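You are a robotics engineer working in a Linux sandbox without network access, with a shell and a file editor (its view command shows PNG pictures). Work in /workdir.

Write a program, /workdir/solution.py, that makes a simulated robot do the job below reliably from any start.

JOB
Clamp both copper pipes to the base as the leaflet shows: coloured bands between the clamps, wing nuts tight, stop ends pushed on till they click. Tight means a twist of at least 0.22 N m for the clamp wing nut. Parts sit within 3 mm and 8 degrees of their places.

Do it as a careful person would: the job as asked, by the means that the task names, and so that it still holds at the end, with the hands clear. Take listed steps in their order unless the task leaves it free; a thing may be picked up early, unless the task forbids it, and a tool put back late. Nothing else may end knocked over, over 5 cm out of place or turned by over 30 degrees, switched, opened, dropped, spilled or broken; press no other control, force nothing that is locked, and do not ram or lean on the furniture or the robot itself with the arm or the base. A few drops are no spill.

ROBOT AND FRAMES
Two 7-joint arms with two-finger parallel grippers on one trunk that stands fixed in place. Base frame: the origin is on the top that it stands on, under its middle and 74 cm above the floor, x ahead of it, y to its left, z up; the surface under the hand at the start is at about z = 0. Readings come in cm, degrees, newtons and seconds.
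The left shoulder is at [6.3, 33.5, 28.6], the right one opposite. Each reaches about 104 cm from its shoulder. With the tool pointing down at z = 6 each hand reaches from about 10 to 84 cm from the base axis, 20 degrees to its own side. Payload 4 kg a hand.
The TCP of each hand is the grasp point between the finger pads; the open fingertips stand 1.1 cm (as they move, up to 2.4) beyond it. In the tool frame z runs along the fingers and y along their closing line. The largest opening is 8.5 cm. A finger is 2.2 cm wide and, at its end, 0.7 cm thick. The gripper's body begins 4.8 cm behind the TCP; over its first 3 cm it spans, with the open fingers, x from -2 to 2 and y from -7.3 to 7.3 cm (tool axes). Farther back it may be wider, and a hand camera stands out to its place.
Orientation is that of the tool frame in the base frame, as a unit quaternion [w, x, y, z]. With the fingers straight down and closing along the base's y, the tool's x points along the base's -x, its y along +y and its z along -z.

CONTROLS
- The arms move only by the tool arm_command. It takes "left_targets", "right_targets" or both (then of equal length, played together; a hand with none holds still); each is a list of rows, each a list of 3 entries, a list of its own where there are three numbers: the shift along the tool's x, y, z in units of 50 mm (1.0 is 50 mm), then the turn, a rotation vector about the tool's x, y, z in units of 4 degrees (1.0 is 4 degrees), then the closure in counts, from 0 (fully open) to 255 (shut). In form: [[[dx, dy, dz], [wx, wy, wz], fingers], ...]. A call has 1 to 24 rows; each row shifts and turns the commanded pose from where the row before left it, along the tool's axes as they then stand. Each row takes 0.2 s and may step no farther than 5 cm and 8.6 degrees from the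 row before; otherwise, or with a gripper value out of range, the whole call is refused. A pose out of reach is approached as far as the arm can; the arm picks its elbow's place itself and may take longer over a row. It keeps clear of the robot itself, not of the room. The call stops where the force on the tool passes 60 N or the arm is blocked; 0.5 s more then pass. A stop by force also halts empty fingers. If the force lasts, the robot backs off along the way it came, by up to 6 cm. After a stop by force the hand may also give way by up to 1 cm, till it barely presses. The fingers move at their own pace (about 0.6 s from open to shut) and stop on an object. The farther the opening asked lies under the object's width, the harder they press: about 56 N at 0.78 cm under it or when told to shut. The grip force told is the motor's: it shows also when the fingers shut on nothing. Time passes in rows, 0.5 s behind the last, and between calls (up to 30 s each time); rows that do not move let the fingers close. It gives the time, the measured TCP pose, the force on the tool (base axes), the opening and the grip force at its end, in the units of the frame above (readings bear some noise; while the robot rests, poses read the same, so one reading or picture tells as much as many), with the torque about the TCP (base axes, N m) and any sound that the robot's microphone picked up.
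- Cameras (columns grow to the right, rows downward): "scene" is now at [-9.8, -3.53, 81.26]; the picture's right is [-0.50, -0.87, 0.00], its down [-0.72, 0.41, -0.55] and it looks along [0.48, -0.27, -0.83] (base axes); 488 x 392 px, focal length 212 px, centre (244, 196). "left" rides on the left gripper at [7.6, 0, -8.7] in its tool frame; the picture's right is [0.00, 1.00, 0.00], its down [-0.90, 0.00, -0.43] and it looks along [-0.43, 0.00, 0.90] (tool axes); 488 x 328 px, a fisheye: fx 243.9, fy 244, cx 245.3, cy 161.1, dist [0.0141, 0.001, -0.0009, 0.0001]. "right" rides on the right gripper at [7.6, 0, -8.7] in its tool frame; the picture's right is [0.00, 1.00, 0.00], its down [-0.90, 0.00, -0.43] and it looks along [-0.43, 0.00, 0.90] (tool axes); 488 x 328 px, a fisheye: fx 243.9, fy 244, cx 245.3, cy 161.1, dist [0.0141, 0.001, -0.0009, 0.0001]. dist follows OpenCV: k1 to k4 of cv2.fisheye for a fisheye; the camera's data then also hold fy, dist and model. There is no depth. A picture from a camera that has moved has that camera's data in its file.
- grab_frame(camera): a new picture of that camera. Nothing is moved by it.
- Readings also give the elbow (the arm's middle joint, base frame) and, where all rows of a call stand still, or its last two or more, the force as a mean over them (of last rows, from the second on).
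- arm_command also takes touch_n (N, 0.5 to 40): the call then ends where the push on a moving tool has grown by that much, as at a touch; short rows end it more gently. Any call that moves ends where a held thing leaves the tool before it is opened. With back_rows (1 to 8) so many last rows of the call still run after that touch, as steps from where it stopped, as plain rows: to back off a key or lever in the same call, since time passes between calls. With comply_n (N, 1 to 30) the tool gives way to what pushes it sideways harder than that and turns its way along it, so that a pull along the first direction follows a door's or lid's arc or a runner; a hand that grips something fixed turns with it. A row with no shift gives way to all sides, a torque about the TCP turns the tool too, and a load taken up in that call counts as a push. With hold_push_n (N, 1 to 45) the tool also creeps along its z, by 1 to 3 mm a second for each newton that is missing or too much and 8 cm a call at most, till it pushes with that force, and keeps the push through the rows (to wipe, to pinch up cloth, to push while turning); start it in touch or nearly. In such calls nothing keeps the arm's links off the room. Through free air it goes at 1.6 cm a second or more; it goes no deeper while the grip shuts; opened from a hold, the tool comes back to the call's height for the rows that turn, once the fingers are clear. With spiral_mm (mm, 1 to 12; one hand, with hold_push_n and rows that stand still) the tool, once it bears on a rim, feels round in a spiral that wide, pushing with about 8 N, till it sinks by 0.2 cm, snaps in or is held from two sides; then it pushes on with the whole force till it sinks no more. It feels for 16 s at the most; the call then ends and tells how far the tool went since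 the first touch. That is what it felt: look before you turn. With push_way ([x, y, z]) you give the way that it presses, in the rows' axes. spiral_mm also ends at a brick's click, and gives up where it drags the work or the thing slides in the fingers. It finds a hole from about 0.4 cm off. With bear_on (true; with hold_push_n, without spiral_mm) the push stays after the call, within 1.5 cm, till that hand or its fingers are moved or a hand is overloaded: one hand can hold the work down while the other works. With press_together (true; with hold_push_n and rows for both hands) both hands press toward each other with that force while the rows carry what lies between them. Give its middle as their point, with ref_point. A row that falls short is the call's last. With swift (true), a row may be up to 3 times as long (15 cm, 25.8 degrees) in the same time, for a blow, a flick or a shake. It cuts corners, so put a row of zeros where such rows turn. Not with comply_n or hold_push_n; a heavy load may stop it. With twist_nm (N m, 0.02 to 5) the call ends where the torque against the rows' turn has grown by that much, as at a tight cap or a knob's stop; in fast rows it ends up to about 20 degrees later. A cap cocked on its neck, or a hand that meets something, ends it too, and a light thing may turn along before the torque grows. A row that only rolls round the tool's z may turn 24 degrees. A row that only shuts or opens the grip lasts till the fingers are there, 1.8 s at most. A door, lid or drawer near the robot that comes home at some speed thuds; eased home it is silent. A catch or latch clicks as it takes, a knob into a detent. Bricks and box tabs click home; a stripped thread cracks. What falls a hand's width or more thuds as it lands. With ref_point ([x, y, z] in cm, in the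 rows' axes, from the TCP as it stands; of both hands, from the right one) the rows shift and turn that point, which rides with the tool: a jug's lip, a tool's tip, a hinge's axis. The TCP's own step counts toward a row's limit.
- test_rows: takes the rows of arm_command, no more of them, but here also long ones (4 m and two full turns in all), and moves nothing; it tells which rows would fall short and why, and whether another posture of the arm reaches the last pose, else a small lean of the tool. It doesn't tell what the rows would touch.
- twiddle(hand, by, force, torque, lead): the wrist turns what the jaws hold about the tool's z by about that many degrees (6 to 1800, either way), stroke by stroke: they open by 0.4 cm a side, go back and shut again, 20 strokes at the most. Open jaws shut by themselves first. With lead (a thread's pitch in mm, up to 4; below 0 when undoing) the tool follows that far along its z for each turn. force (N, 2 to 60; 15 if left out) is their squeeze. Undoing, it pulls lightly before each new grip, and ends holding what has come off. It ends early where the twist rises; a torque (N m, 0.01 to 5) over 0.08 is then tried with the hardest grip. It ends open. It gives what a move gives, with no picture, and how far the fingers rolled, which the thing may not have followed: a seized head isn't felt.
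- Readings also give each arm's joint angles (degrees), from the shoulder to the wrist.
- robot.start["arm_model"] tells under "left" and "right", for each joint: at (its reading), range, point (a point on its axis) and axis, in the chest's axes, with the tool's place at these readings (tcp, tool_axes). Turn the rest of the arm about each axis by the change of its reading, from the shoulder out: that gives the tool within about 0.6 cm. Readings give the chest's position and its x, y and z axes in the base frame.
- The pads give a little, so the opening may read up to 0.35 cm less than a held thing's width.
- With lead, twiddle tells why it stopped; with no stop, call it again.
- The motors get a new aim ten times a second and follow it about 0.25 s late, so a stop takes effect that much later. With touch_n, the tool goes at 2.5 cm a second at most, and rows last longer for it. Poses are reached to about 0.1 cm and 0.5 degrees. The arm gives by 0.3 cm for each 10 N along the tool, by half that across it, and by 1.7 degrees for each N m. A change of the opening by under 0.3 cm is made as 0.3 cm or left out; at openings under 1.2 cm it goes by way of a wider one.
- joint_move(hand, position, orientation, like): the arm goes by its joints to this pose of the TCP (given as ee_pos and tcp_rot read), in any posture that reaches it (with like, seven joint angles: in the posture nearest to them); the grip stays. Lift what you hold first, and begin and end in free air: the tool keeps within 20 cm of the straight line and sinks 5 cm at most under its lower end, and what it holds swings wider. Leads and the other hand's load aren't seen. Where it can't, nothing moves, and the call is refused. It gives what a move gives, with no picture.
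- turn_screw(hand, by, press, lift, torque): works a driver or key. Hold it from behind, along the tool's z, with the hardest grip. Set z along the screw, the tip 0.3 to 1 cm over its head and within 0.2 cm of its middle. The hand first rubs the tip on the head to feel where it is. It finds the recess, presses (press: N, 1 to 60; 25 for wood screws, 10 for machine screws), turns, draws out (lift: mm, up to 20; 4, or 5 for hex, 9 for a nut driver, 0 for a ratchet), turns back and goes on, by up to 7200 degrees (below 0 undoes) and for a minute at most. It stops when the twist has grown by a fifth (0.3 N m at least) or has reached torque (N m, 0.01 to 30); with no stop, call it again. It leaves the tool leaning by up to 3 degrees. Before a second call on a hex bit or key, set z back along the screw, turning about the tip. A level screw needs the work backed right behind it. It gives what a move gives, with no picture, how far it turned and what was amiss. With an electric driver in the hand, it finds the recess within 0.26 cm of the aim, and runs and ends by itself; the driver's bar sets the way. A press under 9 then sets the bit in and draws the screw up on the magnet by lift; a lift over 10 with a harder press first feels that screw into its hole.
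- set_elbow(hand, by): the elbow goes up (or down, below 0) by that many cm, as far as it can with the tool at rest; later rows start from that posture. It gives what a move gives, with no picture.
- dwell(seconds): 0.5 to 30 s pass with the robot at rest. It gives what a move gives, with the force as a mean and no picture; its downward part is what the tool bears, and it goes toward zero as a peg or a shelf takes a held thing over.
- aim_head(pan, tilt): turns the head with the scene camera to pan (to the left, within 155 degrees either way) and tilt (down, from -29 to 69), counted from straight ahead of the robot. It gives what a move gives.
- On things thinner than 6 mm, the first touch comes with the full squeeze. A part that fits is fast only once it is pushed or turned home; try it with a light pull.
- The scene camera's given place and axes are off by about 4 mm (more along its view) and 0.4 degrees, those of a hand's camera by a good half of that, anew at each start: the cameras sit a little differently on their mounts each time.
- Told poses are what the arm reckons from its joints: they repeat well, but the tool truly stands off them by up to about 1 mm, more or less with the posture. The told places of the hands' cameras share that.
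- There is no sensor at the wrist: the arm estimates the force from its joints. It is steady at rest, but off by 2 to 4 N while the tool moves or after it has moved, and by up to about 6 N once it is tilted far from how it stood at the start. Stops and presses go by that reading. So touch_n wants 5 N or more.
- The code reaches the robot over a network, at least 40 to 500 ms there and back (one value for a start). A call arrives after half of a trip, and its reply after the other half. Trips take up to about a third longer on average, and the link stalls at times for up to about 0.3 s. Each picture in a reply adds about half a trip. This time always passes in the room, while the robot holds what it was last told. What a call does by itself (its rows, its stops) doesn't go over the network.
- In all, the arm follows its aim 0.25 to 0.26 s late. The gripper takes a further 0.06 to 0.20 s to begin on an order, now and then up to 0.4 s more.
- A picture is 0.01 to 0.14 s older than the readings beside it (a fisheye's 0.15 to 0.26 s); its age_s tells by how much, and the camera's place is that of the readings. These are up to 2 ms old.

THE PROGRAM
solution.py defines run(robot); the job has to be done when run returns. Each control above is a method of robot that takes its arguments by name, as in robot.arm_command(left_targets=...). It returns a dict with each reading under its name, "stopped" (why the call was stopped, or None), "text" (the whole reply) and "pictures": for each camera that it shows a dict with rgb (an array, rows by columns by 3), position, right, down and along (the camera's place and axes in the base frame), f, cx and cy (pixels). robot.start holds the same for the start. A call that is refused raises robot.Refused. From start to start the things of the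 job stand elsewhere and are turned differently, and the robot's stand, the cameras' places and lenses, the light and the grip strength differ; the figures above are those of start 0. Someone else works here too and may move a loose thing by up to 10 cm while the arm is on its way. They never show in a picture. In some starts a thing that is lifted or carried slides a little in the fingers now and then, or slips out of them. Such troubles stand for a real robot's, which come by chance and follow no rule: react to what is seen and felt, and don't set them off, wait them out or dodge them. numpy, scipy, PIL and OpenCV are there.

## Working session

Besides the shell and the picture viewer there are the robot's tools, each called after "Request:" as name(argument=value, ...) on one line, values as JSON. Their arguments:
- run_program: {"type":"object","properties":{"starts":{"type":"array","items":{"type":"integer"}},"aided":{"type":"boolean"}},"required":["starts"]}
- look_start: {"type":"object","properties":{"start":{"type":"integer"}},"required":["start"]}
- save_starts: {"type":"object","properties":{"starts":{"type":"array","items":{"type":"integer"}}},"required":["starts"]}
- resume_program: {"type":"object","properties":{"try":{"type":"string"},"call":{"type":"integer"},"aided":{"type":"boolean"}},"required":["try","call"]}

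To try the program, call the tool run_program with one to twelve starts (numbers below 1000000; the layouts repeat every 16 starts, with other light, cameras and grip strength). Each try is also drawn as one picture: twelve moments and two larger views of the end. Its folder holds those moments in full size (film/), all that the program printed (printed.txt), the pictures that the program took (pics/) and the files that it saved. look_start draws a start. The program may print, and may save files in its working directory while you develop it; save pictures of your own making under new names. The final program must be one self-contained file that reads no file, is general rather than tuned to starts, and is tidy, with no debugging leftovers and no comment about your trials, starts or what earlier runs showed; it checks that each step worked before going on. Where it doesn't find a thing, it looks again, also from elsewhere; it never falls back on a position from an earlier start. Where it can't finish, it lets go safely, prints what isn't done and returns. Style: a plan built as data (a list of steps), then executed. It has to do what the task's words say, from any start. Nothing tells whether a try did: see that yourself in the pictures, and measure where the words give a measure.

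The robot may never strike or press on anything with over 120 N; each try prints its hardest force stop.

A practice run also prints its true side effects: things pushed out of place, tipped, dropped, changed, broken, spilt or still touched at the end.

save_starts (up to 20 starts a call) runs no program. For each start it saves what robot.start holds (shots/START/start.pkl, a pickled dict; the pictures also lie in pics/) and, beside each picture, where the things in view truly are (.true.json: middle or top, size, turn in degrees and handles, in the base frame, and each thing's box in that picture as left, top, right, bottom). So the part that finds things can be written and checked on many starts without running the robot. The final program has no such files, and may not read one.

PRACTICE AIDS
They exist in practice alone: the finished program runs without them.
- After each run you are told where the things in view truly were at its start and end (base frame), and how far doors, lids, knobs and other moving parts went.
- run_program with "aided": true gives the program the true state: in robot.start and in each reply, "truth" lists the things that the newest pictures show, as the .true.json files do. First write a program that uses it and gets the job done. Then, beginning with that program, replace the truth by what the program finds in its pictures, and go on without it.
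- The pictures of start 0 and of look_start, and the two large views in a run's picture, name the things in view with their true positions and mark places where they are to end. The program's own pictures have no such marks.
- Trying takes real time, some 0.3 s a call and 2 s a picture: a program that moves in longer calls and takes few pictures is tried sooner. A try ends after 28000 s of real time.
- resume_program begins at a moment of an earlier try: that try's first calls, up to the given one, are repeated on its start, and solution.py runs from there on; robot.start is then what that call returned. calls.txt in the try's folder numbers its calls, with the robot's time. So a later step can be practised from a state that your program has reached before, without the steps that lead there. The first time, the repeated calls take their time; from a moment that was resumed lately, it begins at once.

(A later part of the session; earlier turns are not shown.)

```bash
cd /workdir; cat src/h_job.py
```

```text
# ---------------------------------------------------------------- the job

NUT_START, NUT_HOME, NUT_GRIP_Z, PITCH = 5.5, 4.7, 5.15, 0.125
TIGHT = 0.55
CAP_HOME, CAP_DEPTH = 15.6, 2.2


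@dataclass(eq=False)
class Step:
    """A step of the plan. A part goes to one of `places` from the offset `entry`, both in the base's frame."""
    text: str
    action: object
    kind: Kind = None
    places: list = ()
    entry: np.ndarray = None
    roll: float = 0.0
    mishaps: int = 0

    def way(self, tool, at, base):
        """The tool's poses high over the entry, at the entry and at the place."""
        shift = pose(base[:3, :3] @ self.entry)
        return [overhead(shift @ tool, self.kind, shift @ at), shift @ tool, tool]

    def sits(self, part):
        """Whether a part, as measured, is at the step's place."""
        allowed = (0.3, 0.2 if self.kind in PIPES else 0.3, 0.45)
        angle = min(apart(part.pose @ symmetry, self.places[0])[1] for symmetry in self.kind.symmetries)
        return (np.abs(part.centre - self.places[0][:3, 3]) < allowed).all() and angle < 6

    def penalty(self, arm, tools, base):
        """The camera should be on the base's side. A stop end goes on from the arm's own side, as the other has to brace."""
        inward = base[:3, :3] @ unit(-self.places[0][:3, 3] * Y)
        if self.kind is CAP and inward[1] * arm.side > 0:
            return np.inf
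        return 25 * (1 - tools[:, :3, 0] @ inward)


class Job(Handler):
    """The actions of the plan's steps."""

    def prepare(self, step):
        self.look_around()

    def clear_site(self, step):
        """Move loose parts out from where the pipes and the hands have to go."""
        for _ in range(8):
            in_the_way = [part for part in self.bench.loose if part.score > SURE and self.bench.within(part.corners, SITE).any()]
            if not in_the_way:
                return
            move = self.take(in_the_way[0])
            self.set_down(move.arm, [move.end], [move.rest])
        raise Mishap('parts keep lying in the way')

    def fetch(self, step):
        """Take a part so that it can be fitted, if need be by way of the table. Returns the arm and the place."""
        part = self.choose(step)
        for _ in range(5):
            move = self.take(part, step)
            if move.rest is None:
                return move.arm, inv(self.bench.base) @ move.end
            self.measure_held(move.arm, move.arm.look())
            part = self.set_down(move.arm, [move.end], [move.rest])
        raise Mishap(f'the {step.kind.name} cannot be brought to lie as needed')

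    def fitted_at(self, kind, place):
        return min((part for part in self.bench.fitted if part.kind is kind), key=lambda part: length(part.centre - place[:3, 3]))

    def pipe_of(self, step):
        return self.fitted_at(RED_PIPE if step.places[0][0, 3] < 0 else BLUE_PIPE, step.places[0])

    def measure_fitted(self, view, part, others=(), clamped=False):
        """Find a part of the assembly near where it should be; tells whether it was. A `clamped` one keeps its height."""
        bench, shape = self.bench, part.kind.shape
        along = 2.4 if part.kind in (*PIPES, CAP) else 0.45
        roll = (20, 10) if part.kind is CAP else FIXED
        yaw = {NUT: (84, 12), SHELL: (16, 4), PLATE: (16, 4)}.get(part.kind, (2, 1))
        spread = (0.2, 0.2, 0, 0, 0, 2) if clamped else (0.2, 0.2, 0.1, 0.3, 0.3, 2)
        others = [*others, *bench.assembly(but=part)]
        frame, support = track(view, shape, bench.base @ part.pose, [(0.45, 0.15), (along, 0.15), FIXED, FIXED, roll, yaw],
                               spread, others, bench.base)
        sunk = max(0, (bench.base @ part.pose - frame)[2, 3])
        found = support > 0.68 and tone_match(view, shape, raised(frame, sunk), others) > 0.5
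        if found:
            part.pose = inv(bench.base) @ frame
        return found

    def views_of_assembly(self, part):
        """Views of a part's place, each with the base measured in it; the first from a hand that is already there."""
        bench = self.bench
        at = (bench.base @ part.pose)[:3, 3]
        near = [arm.look() for arm in self.arms if length(arm.tool[:3, 3] - at) < 14 and part.kind is not CAP]
        for view in itertools.chain(near, self.views_of((at + bench.base[:3, 3]) / 2, 16)):
            try:
                bench.measure_base(view, [(part.kind.shape, bench.base @ part.pose)])
            except Mishap:
                continue
            yield view

    def is_there(self, part, looks=4):
        return any(self.measure_fitted(view, part) for view in itertools.islice(self.views_of_assembly(part), looks))

    def landed(self, step):
        """The step's part, if a mishap has left it at or near its place."""
        part = Part(step.kind, step.places[0])
        if step.mishaps and self.is_there(part, 1):
            self.missing = [other for other in self.missing if not self.bench.within(other.centre[None], SITE).all()]
            return part
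        return None

    def aim(self, arm, step, place):
        """Look at the held part and its place. Returns the way by which it gets there."""
        bench, view = self.bench, arm.look()
        self.measure_held(arm, view)
        held = [(arm.held.kind.shape, view.tool @ arm.held.pose)]
        if step.kind is CAP:
            pipe = self.pipe_of(step)
            bench.base, pipe.pose = levelled(bench.base), raised(levelled(pipe.pose), PIPE_Z)
            if not self.measure_fitted(view, pipe, held, clamped=True):
                raise Mishap("the pipe's end is not seen where it was")
            place = pipe.pose @ pose(X * CAP_HOME)
        else:
            bench.measure_base(view, held)
        return step.way(bench.base @ place @ inv(arm.held.pose), bench.base @ place, bench.base)

    def line_up(self, arm, step, place):
        """Bring the held part to the entry of its place. Returns the tool's poses there and at the place."""
        at = self.bench.base @ place
        self.go(arm, [step.way(at @ inv(arm.held.pose), at, self.bench.base)], roll=step.roll)
        over, entry, tool = self.aim(arm, step, place)
        arm.move(over)
        for _ in range(3):
            arm.settle(entry)
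            _, entry, tool = self.aim(arm, step, place)
            if np.less(apart(arm.tool, entry), (0.3, 4)).all():
                break
        arm.settle(entry)
        return entry, tool

    def feel_in(self, arm, step, place, short, force=7):
        """Push the held part gently toward its place, till it is within `short` of it. Returns the tool's pose at the place."""
        for _ in range(4):
            entry, tool = self.line_up(arm, step, place)
            way = unit(tool[:3, 3] - entry[:3, 3])
            arm.touch(pose(0.6 * way) @ tool, force)
            if (tool - arm.tool)[:3, 3] @ way > short:
                arm.play([(0 * X, 0 * X)], hold_push_n=10, spiral_mm=3, push_way=(way @ tool[:3, :3]).tolist())
            if (tool - arm.tool)[:3, 3] @ way < short + 0.15:
                return tool
            arm.move(pose(way * ((entry - arm.tool)[:3, 3] @ way)) @ arm.tool)
        raise Mishap(f'the {step.kind.name} does not go to its place')

    def retake(self, step, part):
        """Take up a part again that sits badly at its place. Returns the arm and the place."""
        move, cost = self.plan(Part(part.kind, self.bench.base @ part.pose), step, staged=False)
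        if np.isinf(cost):
            raise Mishap(f'the {part.kind.name} sits badly and cannot be taken')
        self.approach(move)
        self.grab(move.arm, part, move.start, move.grasp)
        return move.arm, inv(self.bench.base) @ move.end

    def put_on(self, step):
        """Fit a shell, plate or pipe, and see that it sits right."""
        part = self.landed(step)
        for attempt in itertools.count():
            if part and step.sits(part):
                part.pose[2, 3] = step.places[0][2, 3]
                self.bench.fitted.append(part)
                return
            if attempt == 3:
                raise Mishap(f'the {step.kind.name} does not stay at its place')
            arm, place = self.retake(step, part) if part else self.fetch(step)
            self.feel_in(arm, step, place, 0.25)
            self.let_go(arm, min(8.5, arm.grasp.width + (0.6 if step.kind in PIPES else 1.0)))
            part = Part(step.kind, place)
            if not self.is_there(part):
                self.missing.append(Part(step.kind, self.bench.base @ place))
                raise Mishap(f'the {step.kind.name} is not seen at its place')

    # ---- wing nuts

    def start_nut(self, step):
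        """Set a nut on its stud and turn it till the thread holds it against a light pull."""
        if nut := self.landed(step):
            self.bench.fitted.append(nut)
            return
        arm, place = self.fetch(step)
        for _ in range(4):
            self.feel_in(arm, step, place, 0.35, force=6)
            level = arm.tool[2, 3]
            arm.play([(0.15 * Z, 0 * X)])
            arm.roll(step.roll, 12, PITCH * step.roll / 360)
            arm.play([(-0.15 * Z, 0 * X)] * 3 + [(0 * X, 0 * X)] * 2)
            if arm.tool[2, 3] < level + 0.08:
                arm.play([(0.25 * Z, 0 * X)])
                self.bench.fitted.append(Part(NUT, inv(self.bench.base) @ arm.tool @ arm.held.pose))
                self.let_go(arm, 5.2)
                return
            arm.move(raised(arm.tool, 4))
        raise Mishap('the wing nut does not catch its thread')

    def tighten(self, step):
        """Turn a nut down by half turns, the fingers beside its wings, till it is tight."""
        bench, nut = self.bench, self.fitted_at(NUT, step.places[0])

        def tools():
            wings = turn_of(bench.base @ nut.pose)[2]
            hub = bench.base @ pose((*step.places[0][:2, 3], NUT_GRIP_Z + tip_reach(0)))
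            return [pose(hub[:3, 3], Z * (wings + side)) @ DOWN for side in (90, -90)]

        ways = [[raised(tool, 7), tool] for tool in tools()]
        arm = self.handiest(ways)
        arm.grip(5.2)
        side = self.go(arm, ways)
        bench.measure_base(arm.look())
        arm.settle(raised(tools()[side], 2))
        if arm.touch(tools()[side], 10):
            raise Mishap('the fingers met something on their way to the wing nut')
        arm.settle(tools()[side])
        level, elbow = tools()[side][2, 3], arm.read('elbow')[2]
        for _ in range(22):
            before, free = arm.tool, arm.twist
            arm.grip(0)
            if arm.opening < 1.2:
                bench.fitted.remove(nut)
                raise Setback('the wing nut is not on its stud')
            across = arm.opening > 2.2
            stroke = np.clip(90 - arm.chain.spin * arm.joints[6], 10, 220)
            stopped = not across and arm.roll(stroke, 7.5, 0.1, twist_nm=0.45).get('stopped')
            drawn = stopped and self.draw_up(arm, free)
            nut.pose = nut.pose @ turned(z=-turn_of(inv(before) @ arm.tool)[2])
            borne = arm.twist
            arm.grip(5.2)
            if drawn and borne - arm.twist > 0.7 * TIGHT:
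                nut.pose[2, 3] = NUT_HOME
                self.let_go(arm, 5.2)
                if not self.is_there(nut) or nut.centre[2] > NUT_HOME + 0.5:
                    raise Mishap('the wing nut is not seen down on its plate')
                return
            arm.roll(-90 if across else -180, 12, arm.tool[2, 3] - level)
            arm.lift_elbow(elbow)
        raise Mishap('the wing nut does not get tight')

    def draw_up(self, arm, free):
        """Turn on in small steps till the twist has grown well past what is asked for. Tells whether it did."""
        for _ in range(14):
            arm.roll(5, 2.5)
            if arm.twist - free > TIGHT:
                return True
        return False

    # ---- stop ends

    def touch_end(self, arm, ends, way, costs=0.0):
        """Bring the fingertips against a face along `way`, at the easiest of the tool poses `ends`."""
        back = pose(-0.9 * way)
        arm.grip(0.6)
        tool = ends[self.go(arm, [[raised(back @ tool, 8), tool] for tool in ends], bias=costs)]
        if arm.touch(back @ tool, 10) or not arm.touch(inv(back) @ tool, 6, pace=0.15):
            raise Mishap("the fingers do not meet the pipe's end where they should")

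    def shove(self, arm, pipe, limit):
        """Push toward the pipe till a click is heard or the force reaches the limit, the other hand bracing its brass end."""
        helper, frame = self.other(arm), self.bench.base @ pipe.pose
        way, end = -frame[:3, 0], frame @ pose((-BRASS_END - 1.1, 0, -1.1))
        ends = [end @ turned(y=lean) @ DOWN @ turned(z=half_turn) @ pose(Z * -tip_reach(0))
                for lean in (0, -12) for half_turn in (0, 180)]
        self.touch_end(helper, ends, -way, np.repeat((0, 20), 2))
        helper.move(pose(-0.25 * way) @ helper.tool)
        start, sent = arm.tool, 0.0
        rest, step = arm.read('wrist_force'), 0.2 * way @ start[:3, :3]
        while sent < 8 and not self.clicked() and (rest - arm.read('wrist_force')) @ way < limit:
            arm.play([(step, 0 * X)] * 2 + [(0 * X, 0 * X)] * 2)
            sent += 0.4
        slack = sent - (arm.tool - start)[:3, 3] @ way
        arm.play([(step * -slack, 0 * X)] * 5)
        helper.move(pose(2 * way) @ helper.tool, pace=0.5)
        helper.move(raised(helper.tool, 8))

    def clicked(self):
        return 'snap' in self.link.heard or 'click' in self.link.heard

    def push_on(self, step):
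        """Set a stop end on its pipe and push it on as far as the grip allows."""
        if self.landed(step):
            return
        arm, place = self.fetch(step)
        self.link.heard = ''
        self.feel_in(arm, step, place, CAP_DEPTH - 0.3, force=8)
        try:
            self.shove(arm, self.pipe_of(step), 38)
        finally:
            self.let_go(arm, 4.4)

    def press_home(self, step):
        """See that a stop end is home on its pipe; one that has not clicked is pressed on with the fingertips."""
        bench, pipe = self.bench, self.pipe_of(step)
        for pressed in range(3):
            cap = Part(CAP, pipe.pose @ pose(X * CAP_HOME))
            if not self.is_there(cap):
                self.missing.append(Part(CAP, bench.base @ cap.pose))
                raise Setback('the stop end is not on its pipe')
            short = (inv(pipe.pose) @ cap.pose)[0, 3] - CAP_HOME
            if short < (0.6 if self.clicked() else 0.25 if pressed else -np.inf):
                bench.fitted.append(cap)
                return
            face = raised(levelled(bench.base @ pipe.pose), PIPE_Z) @ pose(X * (CAP_HOME + short + CAP_SHAPE.high[0]))
            arm = max(self.arms, key=lambda arm: arm.side * face[1, 0])
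            self.park(self.other(arm))
            self.touch_end(arm, [face @ turned(y=lean) @ DOWN @ pose((-1.1, 0, -tip_reach(0))) for lean in (45, 35, 25)],
                           -face[:3, 0], (0, 30, 60))
            self.shove(arm, pipe, 48)
            arm.move(pose(1.5 * face[:3, 0]) @ arm.tool)
            arm.move(raised(arm.tool, 8))
        raise Mishap('the stop end does not click')

    def stand_clear(self, step):
        for arm in self.arms:
            self.park(arm)


def make_plan():
    """The leaflet's steps, in their order."""
    def on_studs(text, action, kind, height, turns, half_height, roll=0.0):
        entry = Z * (STUD_TOP + 0.6 + half_height - height)
        return [Step(f'{text} on stud {number}', action, kind, [pose((0, y, height)) @ turn for turn in turns], entry, roll)
                for number, y in ((1, -STUD_Y), (2, STUD_Y))]

    across = turned(z=90)
    pipes = [(RED_PIPE, pose((-GROOVE_X, 0, PIPE_Z), Z * 90)), (BLUE_PIPE, pose((GROOVE_X, 0, PIPE_Z), Z * -90))]
    nuts = on_studs('start a wing nut', Job.start_nut, NUT, NUT_START, [turned(z=45 * i) for i in range(4)], 0, 240)
    nut_steps = [step for number, nut in enumerate(nuts, 1)
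                 for step in (nut, Step(f'tighten the wing nut on stud {number}', Job.tighten, NUT, nut.places))]
    cap_steps = [Step(f'{text} the {kind.name}', action, CAP, [place @ pose(X * CAP_HOME)], place[:3, 0] * (CAP_DEPTH + 0.7))
                 for kind, place in pipes
                 for text, action in (('push a stop end onto', Job.push_on), ('see the stop end home on', Job.press_home))]
    return [
        Step('find the base and the parts', Job.prepare),
        *on_studs('put a lower shell', Job.put_on, SHELL, 1.7, [across], 0.9),
        Step('clear the way for the pipes', Job.clear_site),
        *[Step(f'lay the {kind.name} in the shells', Job.put_on, kind, [place], 2 * Z) for kind, place in pipes],
        *on_studs('put an upper shell', Job.put_on, SHELL, 3.55, [across @ DOWN], 0.9),
        *on_studs('put a cover plate', Job.put_on, PLATE, 4.25, [across], 0.5),
        *nut_steps,
        Step('clear the way for the stop ends', Job.clear_site),
        *cap_steps,
        Step('take the hands away', Job.stand_clear),
    ]


def run(robot):
    job, plan, number = Job(robot), make_plan(), 0
    while number < len(plan):
        step = plan[number]
        try:
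            step.action(job, step)
            number += 1
        except Mishap as mishap:
            print(f'{step.text}: {mishap}')
            job.recover()
            step.mishaps += 1
            number -= isinstance(mishap, Setback)
            if step.mishaps == 6:
                print('Not done:', '; '.join(step.text for step in plan[number:]))
                return
    print('Done.')
```

```bash
cd /workdir; cat src/g_handle.py
```

```text
# ---------------------------------------------------------------- fetching and carrying parts

FACING_BACK = turned(x=180)
CARRY_HEIGHT = 10.0


@dataclass
class Move:
    """One pick and place: the part's pose as it is taken, and as it is let go.

    `rest` is the pose that it then comes to on the table, or None if it goes to its place on the base.
    """
    arm: Arm
    grasp: Grasp
    start: np.ndarray
    posture: np.ndarray
    end: np.ndarray
    rest: np.ndarray = None


def gape(width):
    """The opening with which a thing of this width is approached and left."""
    return min(8.5, width + 1.4)


def viewpoint(tool):
    """Where the hand looks at a part from before it takes it."""
    return tool @ pose((1.5, 0, -8))


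def overhead(tool, kind, frame):
    """The tool's pose when the part that it holds at `frame` has been lifted to the height for carrying."""
    return raised(tool, CARRY_HEIGHT - apply(frame, kind.shape.corners)[:, 2].min())


class Handler:
    """Moves the arms about the bench, finds parts and brings them to where they can be fitted."""

    def __init__(self, robot):
        self.link = Link(robot)
        self.arms = [Arm(self.link, name) for name in ('left', 'right')]
        self.bench = Bench()
        self.missing = []
        self.parking = {}
        for arm in self.arms:
            tool = pose((28, 62 * arm.side, 30)) @ FACING_BACK
            postures = arm.chain.postures(tool[None])[0]
            self.parking[arm] = tool, postures[np.abs(postures[:, (2, 4)]).sum(1).argmin()]

    def other(self, arm):
        return self.arms[1 - self.arms.index(arm)]

    def room(self, arm, parked=False, **choice):
        """The arm's room, with the other arm as it stands or as it will when parked."""
        other = self.other(arm)
        centres, radii = other.chain.spheres(self.parking[other][1] if parked else other.joints, [8.5])
        return Room(self.bench.boxes(**choice), self.bench.bulky(), (centres[0], radii))

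    def park(self, arm):
        if length(arm.tool[:3, 3] - self.parking[arm][0][:3, 3]) > 3:
            arm.travel(*self.parking[arm], self.room(arm))

    def go(self, arm, ways, opening=None, roll=0.0, bias=0.0):
        """Travel to the beginning of the easiest of the ways; returns its index."""
        costs, postures = arm.ease(ways, self.room(arm, assembly=False), [opening or arm.opening], roll)
        best = np.argmin(costs + bias)
        if np.isinf(costs[best]):
            raise Mishap(f'a place is out of reach of the {arm.name} arm')
        arm.travel(ways[best][0], postures[best], self.room(arm))
        return best

    def handiest(self, ways):
        """The arm that does best on these ways, with the other one parked."""
        arm = min(self.arms, key=lambda arm: arm.ease(ways, self.room(arm, True, assembly=False), [8.5])[0].min()
                  + 0.5 * length(ways[0][0][:3, 3] - arm.chain.points[1]))
        self.park(self.other(arm))
        return arm

    # ---- looking

    def survey(self, arm, round_):
        """Views of one arm's half of the bench; each round takes them from elsewhere."""
        self.park(self.other(arm))
        arm.grip(8.5)
        stations = ((22, 60), (27, 36), (25, 12), (45, 12), (45, 36), (42, 60))
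        shift, height, heading = (((0, 0), 30, 0), ((5, -10), 22, 90), ((2, 8), 24, -90))[round_]
        for x, y in np.add(stations, shift):
            try:
                self.go(arm, [[pose((x, y * arm.side, height), Z * heading * arm.side) @ FACING_BACK]])
            except Mishap:
                continue
            yield arm.look()

    def take_in(self, view):
        return self.bench.notice(view, view.on_level(view.centre - (0, 50), 0), 0.75 * view.camera[2, 3])

    def calibrate(self, arm):
        """Find how the hand's camera sits, from views of the base between which only the wrist rolls."""
        self.park(self.other(arm))
        self.go(arm, [[pose(self.bench.base[:3, 3] + 15 * Z) @ FACING_BACK]])
        tool, posture, views = arm.tool, arm.joints, []
        for roll in np.array([110, 0, -110]) * (1 if posture[6] > 0 else -1):
            arm.swing(tool @ turned(z=arm.chain.spin * (roll - posture[6])), np.r_[posture[:6], roll])
            views.append(arm.look())
        self.bench.measure_base(views[1])
        base = self.bench.base
        for reaches in ((10, 7, 4), (3, 2, 1.5), (1.5, 1.5)):
            base = levelled(base)
            outlines = [Outline(view, BASE_SHAPE, base) for view in views]
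            change = fit(outlines, base, (1, 1, 0, 0.5, 0.5, 3, 0.3, 0.3, 1, 0.5, 0.5, 0.1), reaches=reaches)
            base, mount = nudged(base, change), inv(views[0].told) @ views[0].camera @ pose(change[6:9], change[9:])
            for view in views:
                view.camera = view.told @ mount
        if min(outline.support(base) for outline in outlines) < 0.7:
            raise Mishap('the views of the base do not agree')
        arm.mount, self.bench.base = mount, base

    def look_around(self):
        """Find the base, set the cameras right by it and list the loose parts."""
        for round_ in range(3):
            views = [(arm, view) for arm in self.arms for view in self.survey(arm, round_)]
            bases = [base for _, view in views for base in Finder(view).parts([BASE], view.camera[:3, 3], 45)]
            if any(base.score > 0.75 for base in bases):
                break
        else:
            raise Mishap('the base is not to be found')
        self.bench = Bench()
        self.bench.base = max(bases, key=lambda base: base.score).pose
        for arm in self.arms[::-1]:
            self.calibrate(arm)
        for arm, view in views:
            view.camera = view.told @ arm.mount
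            self.take_in(view)
        self.bench.note_fixtures()

    def views_of(self, place, height=20):
        """Views of a place on the table from three sides."""
        for heading in (0, 120, -120):
            ways = [[pose((*place[:2], height), Z * (heading + change)) @ FACING_BACK @ turned(y=lean) @ pose(X * -3)]
                    for change in (0, 30, -30) for lean in (0, 25, -25)]
            try:
                arm = self.handiest(ways)
                arm.grip(8.5)
                self.go(arm, ways)
            except Mishap:
                continue
            yield arm.look()

    def search(self, kind, views):
        """Take in the views till one more part of this kind is known. Tells whether one is."""
        known = len(self.bench.in_stock(kind))
        for view in views:
            self.take_in(view)
            if len(self.bench.in_stock(kind)) > known:
                return True
        return False

    # ---- planning

    def holds(self, kind, frames, way, but, step=None):
        """Cost and posture of holding a part at each of the frames, by arm and grasp.

        `way` makes the tool's poses from its pose at the part and the part's.
        """
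        costs = np.full((len(frames), 2, len(kind.grasps)), np.inf)
        postures = np.zeros(costs.shape + (7,))
        rooms = [self.room(arm, True, but=but, assembly=step is None) for arm in self.arms]
        for width in {grasp.width for grasp in kind.grasps}:
            pairs = [(f, g) for f, frame in enumerate(frames) for g, grasp in enumerate(kind.grasps)
                     if grasp.width == width and (grasp.final or not step)
                     and frame[2] @ grasp.tool[:, 2] < (-0.8 if step else -0.55) and abs(frame[2] @ grasp.tool[:, 1]) < 0.35]
            if not pairs:
                continue
            tools = np.array([frames[f] @ kind.grasps[g].tool for f, g in pairs])
            ways = [way(tool, frames[f]) for tool, (f, _) in zip(tools, pairs)]
            f, g = np.transpose(pairs)
            for a, (arm, room) in enumerate(zip(self.arms, rooms)):
                cost, postures[f, a, g] = arm.ease(ways, room, (width, gape(width)), step.roll if step else 0)
                costs[f, a, g] = cost + 0.5 * length(tools[:, :3, 3] - arm.chain.points[1])
                if step:
                    costs[f, a, g] += step.penalty(arm, tools, self.bench.base)
        return costs, postures

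    def plan(self, part, step=None, staged=True):
        """The first move that brings the part toward the step's place (without a step: to a free spot), and its cost."""
        kind = part.kind

        def taking(frames):
            frames = [frame @ symmetry for frame in frames for symmetry in kind.symmetries]
            costs, postures = self.holds(kind, frames, lambda tool, at: [viewpoint(tool), tool, overhead(tool, kind, at)], part)
            return (costs + [grasp.penalty for grasp in kind.grasps]).reshape(-1, len(kind.symmetries), *costs.shape[1:]), postures

        def first_move(ends, rests, remaining):
            total = start[0][:, None] + remaining[None]
            s, e, a, g = np.unravel_index(total.argmin(), total.shape)
            return Move(self.arms[a], kind.grasps[g], part.pose @ kind.symmetries[s], postures[s, a, g], ends[e], rests[e]), total.min()

        start, postures = taking([part.pose])
        if np.isinf(start.min()):
            return None, np.inf
        places, placing = [], np.zeros((0,) + start.shape[2:])
        best = None, np.inf
        if step:
            places = [self.bench.base @ place for place in step.places]
            placing = self.holds(kind, places, lambda tool, at: step.way(tool, at, self.bench.base), part, step)[0]
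            best = first_move(places, [None] * len(places), placing)
            if best[1] < 300 or not staged:
                return best

        stances = [(rest, rest) for rest in (kind.rests if step else [part.nearest_rest()])] + list(kind.tipping)
        arms = sorted(self.arms, key=lambda arm: start[0, :, self.arms.index(arm)].min())
        spots = [self.bench.free_spots(part, arm.chain.points[1]) for arm in arms]
        for spot in [spot for pair in itertools.zip_longest(*spots) for spot in pair if spot is not None]:
            stages = [(pose(spot, Z * heading) @ stance, pose(spot, Z * heading) @ rest)
                      for heading in range(0, 360, 45) for stance, rest in stances]
            ends, rests = zip(*stages)
            leaving = self.holds(kind, ends, lambda tool, at: [overhead(tool, kind, at), tool], part)[0] + 150
            remaining = leaving
            if step:
                retaking, remaining = taking(rests)[0].min(1), leaving + np.inf
                for _ in range(3):
                    onward = np.concatenate([placing, remaining]).min(0)
                    remaining = leaving + (retaking + onward).min((1, 2), keepdims=True)
            best = min(best, first_move(ends, rests, remaining), key=lambda pair: pair[1])
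            if np.isfinite(best[1]):
                break
        return best

    def choose(self, step):
        """The loose part that is best for the step. Looks for what has gone missing first."""
        bench, kind = self.bench, step.kind
        while self.missing:
            part = self.missing.pop()
            self.search(part.kind, self.views_of(part.centre))
        if not bench.in_stock(kind):
            doubtful = sorted((part for part in bench.loose if part.kind is kind), key=lambda part: -part.score)[:3]
            views = [self.views_of(part.centre) for part in doubtful] + [self.survey(arm, i) for i in range(3) for arm in self.arms]
            if not self.search(kind, itertools.chain(*views)):
                raise Mishap(f'no {kind.name} is to be found')
        up = (bench.base @ step.places[0])[2, :3]

        def cost(part):
            direct = self.plan(part, step, staged=False)[1]
            return (min(direct, 400 + 100 * length(part.pose[2, :3] - up)) + 2000 * max(0, 0.75 - part.score)
                    - 60 * bench.within(part.corners, SITE).any())

        parts = bench.in_stock(kind)
        return min(parts, key=cost) if len(parts) > 1 else parts[0]

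    # ---- moving parts

    def inspect(self, arm, part):
        """Look at a part from close by; returns it as it is now."""
        bench, view = self.bench, arm.look()
        bench.loose = [other for other in bench.loose if other is not part]
        found = [new for new in bench.notice(view, part.centre, 14) if new.kind is part.kind and new.score > SURE - 0.1]
        if not found:
            self.missing.append(part)
            raise Mishap(f'the {part.kind.name} is not where it was')
        part = min(found, key=lambda new: length(new.centre - part.centre))
        bench.loose = [other for other in bench.loose if length(other.centre - part.centre) > 1.5] + [part]
        return part

    def approach(self, move):
        arm = move.arm
        self.park(self.other(arm))
        arm.grip(gape(move.grasp.width))
        arm.travel(viewpoint(move.start @ move.grasp.tool), move.posture, self.room(arm))

    def take(self, part, step=None):
        """Take a loose part and lift it. Returns the move for which it was taken."""
        for attempt in range(5):
            move, cost = self.plan(part, step)
            if np.isinf(cost):
                if attempt:
                    part.score = min(part.score, SURE + 0.01)
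                    raise Mishap(f'the {part.kind.name} cannot be taken as it lies')
                ways = [[pose(part.centre + 13 * Z, Z * heading) @ turned(y=lean) @ DOWN]
                        for heading in range(0, 360, 45) for lean in (0, 25)]
                arm = self.handiest(ways)
                self.go(arm, ways)
                part = self.inspect(arm, part)
                continue
            self.approach(move)
            part = self.inspect(move.arm, part)
            for frame in part.pose @ np.array(part.kind.symmetries):
                if np.less(apart(frame, move.start), (0.8, 8)).all():
                    self.grab(move.arm, part, frame, move.grasp, origin=frame)
                    return move
        raise Mishap(f'the {part.kind.name} looks different each time')

    def grab(self, arm, part, frame, grasp, origin=None):
        tool = frame @ grasp.tool
        arm.move(tool @ pose(Z * -3.5))
        if arm.touch(tool, 12, pace=0.5):
            arm.fail(tool, f'the fingers met something on their way to the {part.kind.name}')
        arm.settle(tool, 0.07)
        arm.grip(grasp.width - 0.9)
        if not -0.45 < arm.opening - grasp.width < 0.25:
            arm.fail(tool, f'the fingers did not close on the {part.kind.name} as they should')
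        arm.held, arm.grasp, arm.origin, arm.lost = Part(part.kind, inv(arm.tool) @ frame), grasp, origin, False
        self.bench.loose = [other for other in self.bench.loose if other is not part]
        arm.move(overhead(tool, part.kind, frame))

    def measure_held(self, arm, view):
        """Find how the part sits in the fingers now. It counts as having slid only if that fits clearly better."""
        shape, frame = arm.held.kind.shape, view.tool @ arm.held.pose
        sight = inv(view.tool)[:3, :3] @ (frame - view.camera)[:3, 3]
        sight_axes = view.tool @ turned(y=np.degrees(np.arctan2(sight[0], sight[2])))
        steady = track(view, shape, frame, [FIXED] * 6, (0.2, 0.1, 0, 0, 0, 1), axes=sight_axes)
        ranges = [(2.4 if arm.held.kind in PIPES else 1.0, 0.12), FIXED, (1.0, 0.12), FIXED, (20, 4), FIXED]
        slid = track(view, shape, frame, ranges, (0.2, 0.1, 0.2, 1, 3, 1), axes=view.tool)
        frame, support = slid if slid[1] > steady[1] + 0.07 else steady
        if support < 0.5:
            raise Mishap(f'the {arm.held.kind.name} is not seen in the fingers as it should be')
        arm.held.pose = inv(view.tool) @ frame

    def set_down(self, arm, ends, rests):
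        """Put the held part on the table at the easiest of these poses."""
        kind, width = arm.held.kind, arm.grasp.width
        tools = [end @ inv(arm.held.pose) for end in ends]
        best = self.go(arm, [[overhead(tool, kind, end), raised(tool, 0.5)] for tool, end in zip(tools, ends)], gape(width))
        arm.move(raised(tools[best], 2))
        if not arm.touch(raised(tools[best], -0.8), 6, pace=0.25):
            self.bench.field &= length(MAP - ends[best][:3, 3]) > 10
            raise Mishap(f'there is nothing under the {kind.name} to put it on')
        self.let_go(arm, gape(width))
        self.bench.loose.append(Part(kind, rests[best], 0.7))
        return self.bench.loose[-1]

    def let_go(self, arm, opening):
        arm.held = None
        arm.grip(opening)
        arm.move(raised(arm.tool, 8))

    def put_back(self, arm):
        """Put the held part back where it lay, or else on a free spot."""
        part = Part(arm.held.kind, arm.tool @ arm.held.pose)
        elsewhere = [pose(spot, Z * heading) @ part.nearest_rest()
                     for spot in self.bench.free_spots(part, arm.chain.points[1]) for heading in range(0, 360, 30)]
        for ends in ([] if arm.origin is None else [arm.origin], elsewhere):
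            if arm.held and ends:
                with contextlib.suppress(Mishap):
                    self.set_down(arm, ends, ends)
        if arm.held:
            arm.touch(raised(arm.tool, -arm.tool[2, 3]), 6)
            self.missing.append(Part(arm.held.kind, arm.tool @ arm.held.pose))
            self.let_go(arm, gape(arm.grasp.width))

    def recover(self):
        """After a mishap: lift the hands clear and put down what they still hold."""
        for arm in self.arms:
            if arm.held and (arm.lost or arm.opening < arm.grasp.width - 0.6):
                self.missing.append(Part(arm.held.kind, arm.tool @ arm.held.pose))
                arm.held = None
            with contextlib.suppress(Mishap):
                if not arm.held and arm.tool[2, 3] < 12:
                    arm.grip(min(8.5, arm.opening + 1.2))
                arm.touch(raised(arm.tool, max(0.1, 14 - arm.tool[2, 3])), 25, pace=0.5)
                arm.lift_elbow(55)
        for arm in self.arms:
            if arm.held:
                with contextlib.suppress(Mishap):
                    self.put_back(arm)
```

```bash
cd /workdir; cat src/e_arm.py
```

```text
# ---------------------------------------------------------------- arms and their room

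class Mishap(Exception):
    """Something did not go as planned; the step may be tried again."""


class Refusal(Mishap):
    """The robot would not do as told."""


class Setback(Mishap):
    """What the step before has done did not last."""


class Chain:
    """An arm's kinematics, for stacks of postures."""

    def __init__(self, model, chest):
        self.zero = np.array(model['at'], float)
        self.low, self.high = np.array(model['range'], float).T
        self.points = np.array(model['point']) + chest
        self.axes = unit(model['axis'])
        self.skews = np.array([np.cross(np.eye(3), axis) for axis in self.axes])
        self.tool = pose(np.array(model['tcp']) + chest, turn_of(np.transpose(model['tool_axes'])))
        self.spin = np.sign(self.axes[6] @ self.tool[:3, 2])

    def forward(self, postures):
        """The joints' points and axes and the tool's pose."""
        angles = np.radians(np.atleast_2d(postures) - self.zero)[:, :, None, None]
        frame = np.tile(np.eye(4), (len(angles), 1, 1))
        points, axes = np.empty((2, len(angles), 7, 3))
        for i, skew in enumerate(self.skews):
            rotation = frame[:, :3, :3]
            points[:, i], axes[:, i] = rotation @ self.points[i] + frame[:, :3, 3], rotation @ self.axes[i]
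            rotation = rotation @ (np.eye(3) + np.sin(angles[:, i]) * skew + (1 - np.cos(angles[:, i])) * (skew @ skew))
            frame[:, :3, :3], frame[:, :3, 3] = rotation, points[:, i] - rotation @ self.points[i]
        return points, axes, frame @ self.tool

    def solve(self, goals, postures, swing=1.0, rounds=8):
        """Postures near the given ones that reach the goals, and which of them do."""
        postures = np.array(postures, float)
        weights = np.array([1, 1, swing, 1, 1, 1, 1])[:, None]
        for _ in range(rounds):
            points, axes, tools = self.forward(postures)
            error = np.hstack([(goals[:, :3, 3] - tools[:, :3, 3]) / 30, np.radians(turn_of(goals @ inv(tools)))])
            rates = np.concatenate([np.cross(axes, tools[:, None, :3, 3] - points) / 30, axes], 2)
            damping = (1e-5 + 0.05 * length(error) ** 2)[:, None, None] * np.eye(6)
            matrix = np.swapaxes(rates, 1, 2) @ (rates * weights) + damping
            postures += np.degrees((rates * weights) @ np.linalg.solve(matrix, error[..., None]))[..., 0]
        return postures, length(error) < 2e-3

    def postures(self, goals):
        """Elbow-up postures for the goals, each with the index of its goal."""
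        seeds = grid(range(len(goals)), (0, -25, 25, -50, 50, -80, 80), (-60, 60))
        index, swing, roll = seeds[:, 0].astype(int), seeds[:, 1], seeds[:, 2]
        goals = goals[index]
        wrist = goals[:, :3, 3] - length(self.tool[:3, 3] - self.points[5]) * goals[:, :3, 2] - self.points[1]
        postures = np.tile([0.0, 35, 0, 100, 0, 50, 0], (len(goals), 1))
        postures[:, 0] = np.sign(self.axes[0, 2]) * np.degrees(np.arctan2(wrist[:, 1], wrist[:, 0])) + swing / 2
        postures[:, 2], postures[:, 4] = swing, roll
        rest = inv(self.forward(postures)[2]) @ goals
        postures[:, 6] = self.spin * np.degrees(np.arctan2(rest[:, 1, 0] - rest[:, 0, 1], rest[:, 0, 0] + rest[:, 1, 1]))
        postures, reached = self.solve(goals, postures, swing=0.02, rounds=22)
        flipped = postures * (1, 1, 1, 1, 1, -1, 1) + (0, 0, 0, 0, 180, 0, 180)
        postures, index = wrap(np.vstack([postures, flipped])), np.tile(index, 2)
        keep = np.flatnonzero(np.tile(reached, 2) & (self.margin(postures) > 3))
        keep = keep[np.unique(np.c_[index, postures[:, (2, 5)] // 12][keep], axis=0, return_index=True)[1]]
        return postures[keep], index[keep]

    def margin(self, postures):
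        return np.minimum(postures - self.low, self.high - postures).min(-1)

    def spheres(self, postures, openings, load=()):
        """Centres and radii of spheres round the hand, its load, the forearm and (the last four) the upper arm."""
        hand = [(0, 0, -8.8, 4), (0, 0, -12, 4.2), (7.8, 0, -9.8, 2.4), (-4.6, 0, -13.5, 2.8),
                (5.5, -2.8, -15.5, 2.8), (5.5, 2.8, -15.5, 2.8), (0, 0, -17, 5), (0, 0, -23, 5)]
        for opening, side in itertools.product(openings, (-1, 1)):
            y, z = opening / 2, tip_reach(opening)
            hand += [(x, side * (y + 0.38), z - back, 0.4) for x in (-0.6, 0.6) for back in (0.4, 1.5, 2.6)]
            hand += [(0, side * (y + 1.4), z - 5, 1.6), (0, side * (2.3 + 0.7 * y), -5.4, 2.4)]
        hand = np.array(hand + list(load))
        points, _, tools = self.forward(postures)
        blend = np.array([[0, 0, 0, 1], [0, 1 / 3, 0, 2 / 3], [0, 2 / 3, 0, 1 / 3], [0, 1, 0, 0],
                          [0.2, 0.8, 0, 0], [0.4, 0.6, 0, 0], [0.58, 0.42, 0, 0]])
        centres = np.concatenate([apply(tools, hand[:, :3]), blend @ points[:, (1, 3, 4, 5)]], 1)
        return centres, np.r_[hand[:, 3], 6.2, 5.5, 5.5, 7, 6, 5.5, 5.5]


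MAP = np.stack(np.meshgrid(np.arange(-20.0, 100), np.arange(-110.0, 111), [0.0], indexing='ij'), -1)[:, :, 0]
BULKY_HEIGHT = 7.0


def cell_of(points):
    cells = np.clip(np.round(points[..., :2] - MAP[0, 0, :2]), 0, np.subtract(MAP.shape[:2], 1)).astype(int)
    return cells[..., 0], cells[..., 1]


def box(frame, low, high):
    low, high = np.array(low, float), np.array(high, float)
    return frame @ pose((low + high) / 2), (high - low) / 2


class Room:
    """What an arm has to keep clear of: boxes (pose, half size), bulky things on a map and the other arm's spheres."""

    def __init__(self, boxes, bulky, other):
        self.boxes = [(frame[None, :3, 3], inv(frame), half) for frame, half in boxes]
        self.to_bulky = ndimage.distance_transform_edt(~bulky) - 0.5
        self.other = other

    def clearance(self, centres, radii):
        """The smallest gap for each posture's spheres."""
        points = centres.reshape(-1, 3)
        gaps = np.hypot(self.to_bulky[cell_of(points)], np.maximum(points[:, 2] - BULKY_HEIGHT, 0))
        gaps = np.minimum(gaps, (cdist(self.other[0], points) - self.other[1][:, None]).min(0) - 2)
        for middle, into, half in self.boxes:
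            near = np.flatnonzero(cdist(middle, points)[0] < length(half) + 10)
            beyond = np.abs(apply(into, points[near])) - half
            gaps[near] = np.minimum(gaps[near], length(np.maximum(beyond, 0)) + np.minimum(beyond.max(1), 0))
        gaps = gaps.reshape(centres.shape[:2])
        own = length(centres[:, :-7, None] - centres[:, None, -3:]) - radii[-3:] - 1
        gaps[:, :-7] = np.minimum(gaps[:, :-7], own.min(-1))
        return (gaps - radii).min(1)


class Link:
    """The robot with its newest readings and what it has heard."""

    def __init__(self, robot):
        self.robot = robot
        self.readings = dict(robot.start)
        self.heard = ''

    def call(self, control, **arguments):
        try:
            reply = getattr(self.robot, control)(**arguments)
        except self.robot.Refused as refusal:
            raise Refusal(str(refusal))
        self.readings.update(reply)
        self.heard += str(reply.get('heard') or '')
        return reply


class Arm:
    """One arm with its gripper and camera.

    `held` is the part in its fingers, posed in the tool frame, and `origin` where it lay.
    `shunned` lists poses at which the arm has failed.
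    """

    def __init__(self, link, name):
        self.link, self.name = link, name
        self.chain = Chain(link.readings['arm_model'][name], np.array(link.readings['chest position']))
        self.side = np.sign(self.chain.points[0, 1])
        self.mount = np.eye(4)
        self.closure = 0
        self.held = self.grasp = self.origin = None
        self.lost = False
        self.shunned = []

    def read(self, what):
        return np.array(self.link.readings[f'{self.name}_{what}'], float)

    @property
    def tool(self):
        rotation = Rotation.from_quat(np.roll(self.read('tcp_rot'), -1))
        return pose(self.read('ee_pos'), np.degrees(rotation.as_rotvec()))

    @property
    def joints(self):
        return self.read('joint angles')

    @property
    def opening(self):
        return float(self.read('opening'))

    @property
    def twist(self):
        """The torque on the tool about the vertical."""
        return float(self.read('ft_torque')[2])

    def send(self, control, guarded=False, **arguments):
        """Give an order. Returns the reply; an unforeseen stop or a lost load is a mishap."""
        reply = self.link.call(control, **arguments)
        reason = reply.get('stopped')
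        dropped = 'left the tool' in str(reason)
        self.lost |= dropped
        if dropped or (reason and not guarded):
            raise Mishap(reason)
        return reply

    def fail(self, goal, reason):
        self.shunned.append(goal)
        raise Mishap(reason)

    def play(self, steps, **guards):
        """Play steps (shift, turn) in the tool's axes, 0.2 s each. Returns the last reply."""
        rows = [[list(np.divide(shift, 5.0)), list(np.divide(turn, 4.0)), self.closure] for shift, turn in steps]
        for first in range(0, len(rows), 24):
            reply = self.send('arm_command', bool(guards), **{f'{self.name}_targets': rows[first:first + 24]}, **guards)
            if reply.get('stopped'):
                break
        return reply

    def move(self, goal, pace=2.5, rest=0, **guards):
        """Move the tool straight to the goal, `pace` cm a step at most."""
        change = inv(self.tool) @ goal
        shift, turn = change[:3, 3], turn_of(change)
        count = int(max(length(shift) / pace, length(turn) / 7)) + 1
        steps = [(shift @ pose(turn=turn * i / count)[:3, :3] / count, turn / count) for i in range(count)]
        return self.play(steps + [(0 * X, 0 * X)] * rest, **guards)

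    def touch(self, goal, force, pace=0.4):
        """Move toward the goal till something is touched. Tells whether something was."""
        return bool(self.move(goal, pace, touch_n=force).get('stopped'))

    def settle(self, goal, tolerance=0.04):
        """Move to the goal and correct what is left over."""
        for _ in range(5):
            self.move(goal, rest=2)
            distance, angle = apart(self.tool, goal)
            if distance < tolerance and angle < 0.6:
                return
        if distance > 0.3 or angle > 2:
            self.fail(goal, 'the arm falls short of its aim')

    def roll(self, angle, pace, advance=0.0, **guards):
        """Turn the tool about its axis, `pace` degrees a step at most, and advance it along that axis."""
        count = int(np.ceil(abs(angle) / pace))
        return self.play([(Z * advance / count, Z * angle / count)] * count, **guards)

    def lift_elbow(self, height):
        """Bring an elbow that has sunk back up to this height."""
        if height - self.read('elbow')[2] > 4:
            self.send('set_elbow', True, hand=self.name, by=float(height - self.read('elbow')[2]))

    def grip(self, opening):
        self.closure = int(np.clip(round((8.5 - opening) * 30), 0, 255))
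        self.play([(0 * X, 0 * X)])

    def wait(self, seconds):
        self.link.call('dwell', seconds=seconds)

    def look(self):
        self.wait(0.6)
        picture = self.link.call('grab_frame', camera=self.name)['pictures'][self.name]
        return View(picture, self.tool, self.opening, self.mount)

    def ease(self, ways, room, openings, roll=0.0):
        """For each way (a pose to travel to, then poses to move through): its cost and the posture to begin with.

        `roll` is a turn about the tool's axis for which the wrist has to have room at the end.
        """
        chain = self.chain
        ways, copies = np.unique(np.round(ways, 5) + 0.0, axis=0, return_inverse=True)
        first, index = chain.postures(ways[:, 0])
        cost = (np.abs(first) @ (0, 0, 0.3, 0, 0.2, 0, 0.05) + 0.15 * np.abs(first - self.joints).max(1)
                + 40 * (first[:, 5] < 0) + 20 * np.maximum(0, -self.side * first[:, 0] - 95))
        for goal in self.shunned:
            distance, angle = apart(ways.reshape(-1, 4, 4), goal)
            cost += 400 * ((distance < 3) & (angle < 10)).reshape(len(ways), -1).any(1)[index]
        postures, strain = first.copy(), np.zeros(len(first))
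        for goals in np.swapaxes(ways, 0, 1):
            rows = np.flatnonzero(np.isfinite(strain))
            if not len(rows):
                break
            postures[rows], reached = chain.solve(goals[index[rows]], postures[rows], rounds=5)
            now = postures[rows]
            margin = np.minimum(chain.margin(now), np.abs(now[:, (3, 5)]).min(1) - 5)
            margin = np.minimum(margin, chain.margin(now + chain.spin * roll * np.eye(7)[6]))
            gap = room.clearance(*chain.spheres(now, openings))
            extra = 4 * np.maximum(0, 18 - margin) + 2000 * np.maximum(0, -gap)
            strain[rows] = np.maximum(strain[rows], np.where(reached & (margin > 3) & (gap > -0.4), extra, np.inf))
        costs, best = np.full(len(ways), np.inf), np.zeros((len(ways), 7))
        for row in np.argsort(-(cost + strain)):
            costs[index[row]], best[index[row]] = cost[row] + strain[row], first[row]
        return costs[copies.ravel()], best[copies.ravel()]

    def path(self, goal, room):
        """Postures from the present one to the goal, straight lines between which keep clear of the room."""
        start, chance = self.joints, np.random.default_rng(0)
        load = self.held.spheres() if self.held else ()

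        def gaps(postures):
            return room.clearance(*self.chain.spheres(postures, [self.opening], load))

        def free(route):
            counts = np.abs(np.diff(route, axis=0)).max(1) // 3 + 3
            postures = np.vstack([np.linspace(a, b, int(n)) for a, b, n in zip(route, route[1:], counts)])
            near_ends = np.minimum(ends[0] + np.abs(postures - start).max(1) / 25, ends[1] + np.abs(postures - goal).max(1) / 25)
            return self.chain.margin(postures[1:]).min() > 0 and (gaps(postures) > np.minimum(2.0, near_ends - 0.6)).all()

        ends = gaps(np.array([start, goal]))
        routes = [np.array([start, goal])]
        for size in np.linspace(0.2, 1.5, 400):
            vias = np.linspace(start, goal, chance.choice((3, 4)))
            vias[1:-1] += size * chance.normal((0, -10, 0, 0, 0, 0, 0), (20, 15, 10, 20, 15, 25, 40), vias[1:-1].shape)
            routes.append(vias)
        for route in sorted(routes, key=lambda route: length(np.diff(route, axis=0)).sum()):
            if free(route):
                return route
        self.fail(self.chain.forward(goal)[2][0], 'no free way for the arm')

    def travel(self, goal, posture, room):
        """Go through free air to the goal, in the given posture."""
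        if np.abs(posture - self.joints).max() < 6:
            self.move(goal)
            return
        route = self.path(posture, room)
        stops = [stop for a, b in zip(route, route[1:])
                 for stop in np.linspace(a, b, int(np.abs(b - a)[:6].max() / 45) + 2)[1:]]
        for stop, tool in zip(stops, [*self.chain.forward(stops)[2][:-1], goal]):
            self.swing(tool, stop)

    def swing(self, goal, posture):
        orientation = np.roll(Rotation.from_matrix(goal[:3, :3]).as_quat(), 1)
        try:
            self.send('joint_move', hand=self.name, position=goal[:3, 3].tolist(), orientation=orientation.tolist(),
                      like=posture.tolist())
        except Refusal as refusal:
            if np.abs(posture - self.joints).max() < 12:
                self.fail(goal, str(refusal))
            middle = (posture + self.joints) / 2
            self.swing(self.chain.forward(middle)[2][0], middle)
            self.swing(goal, posture)
```

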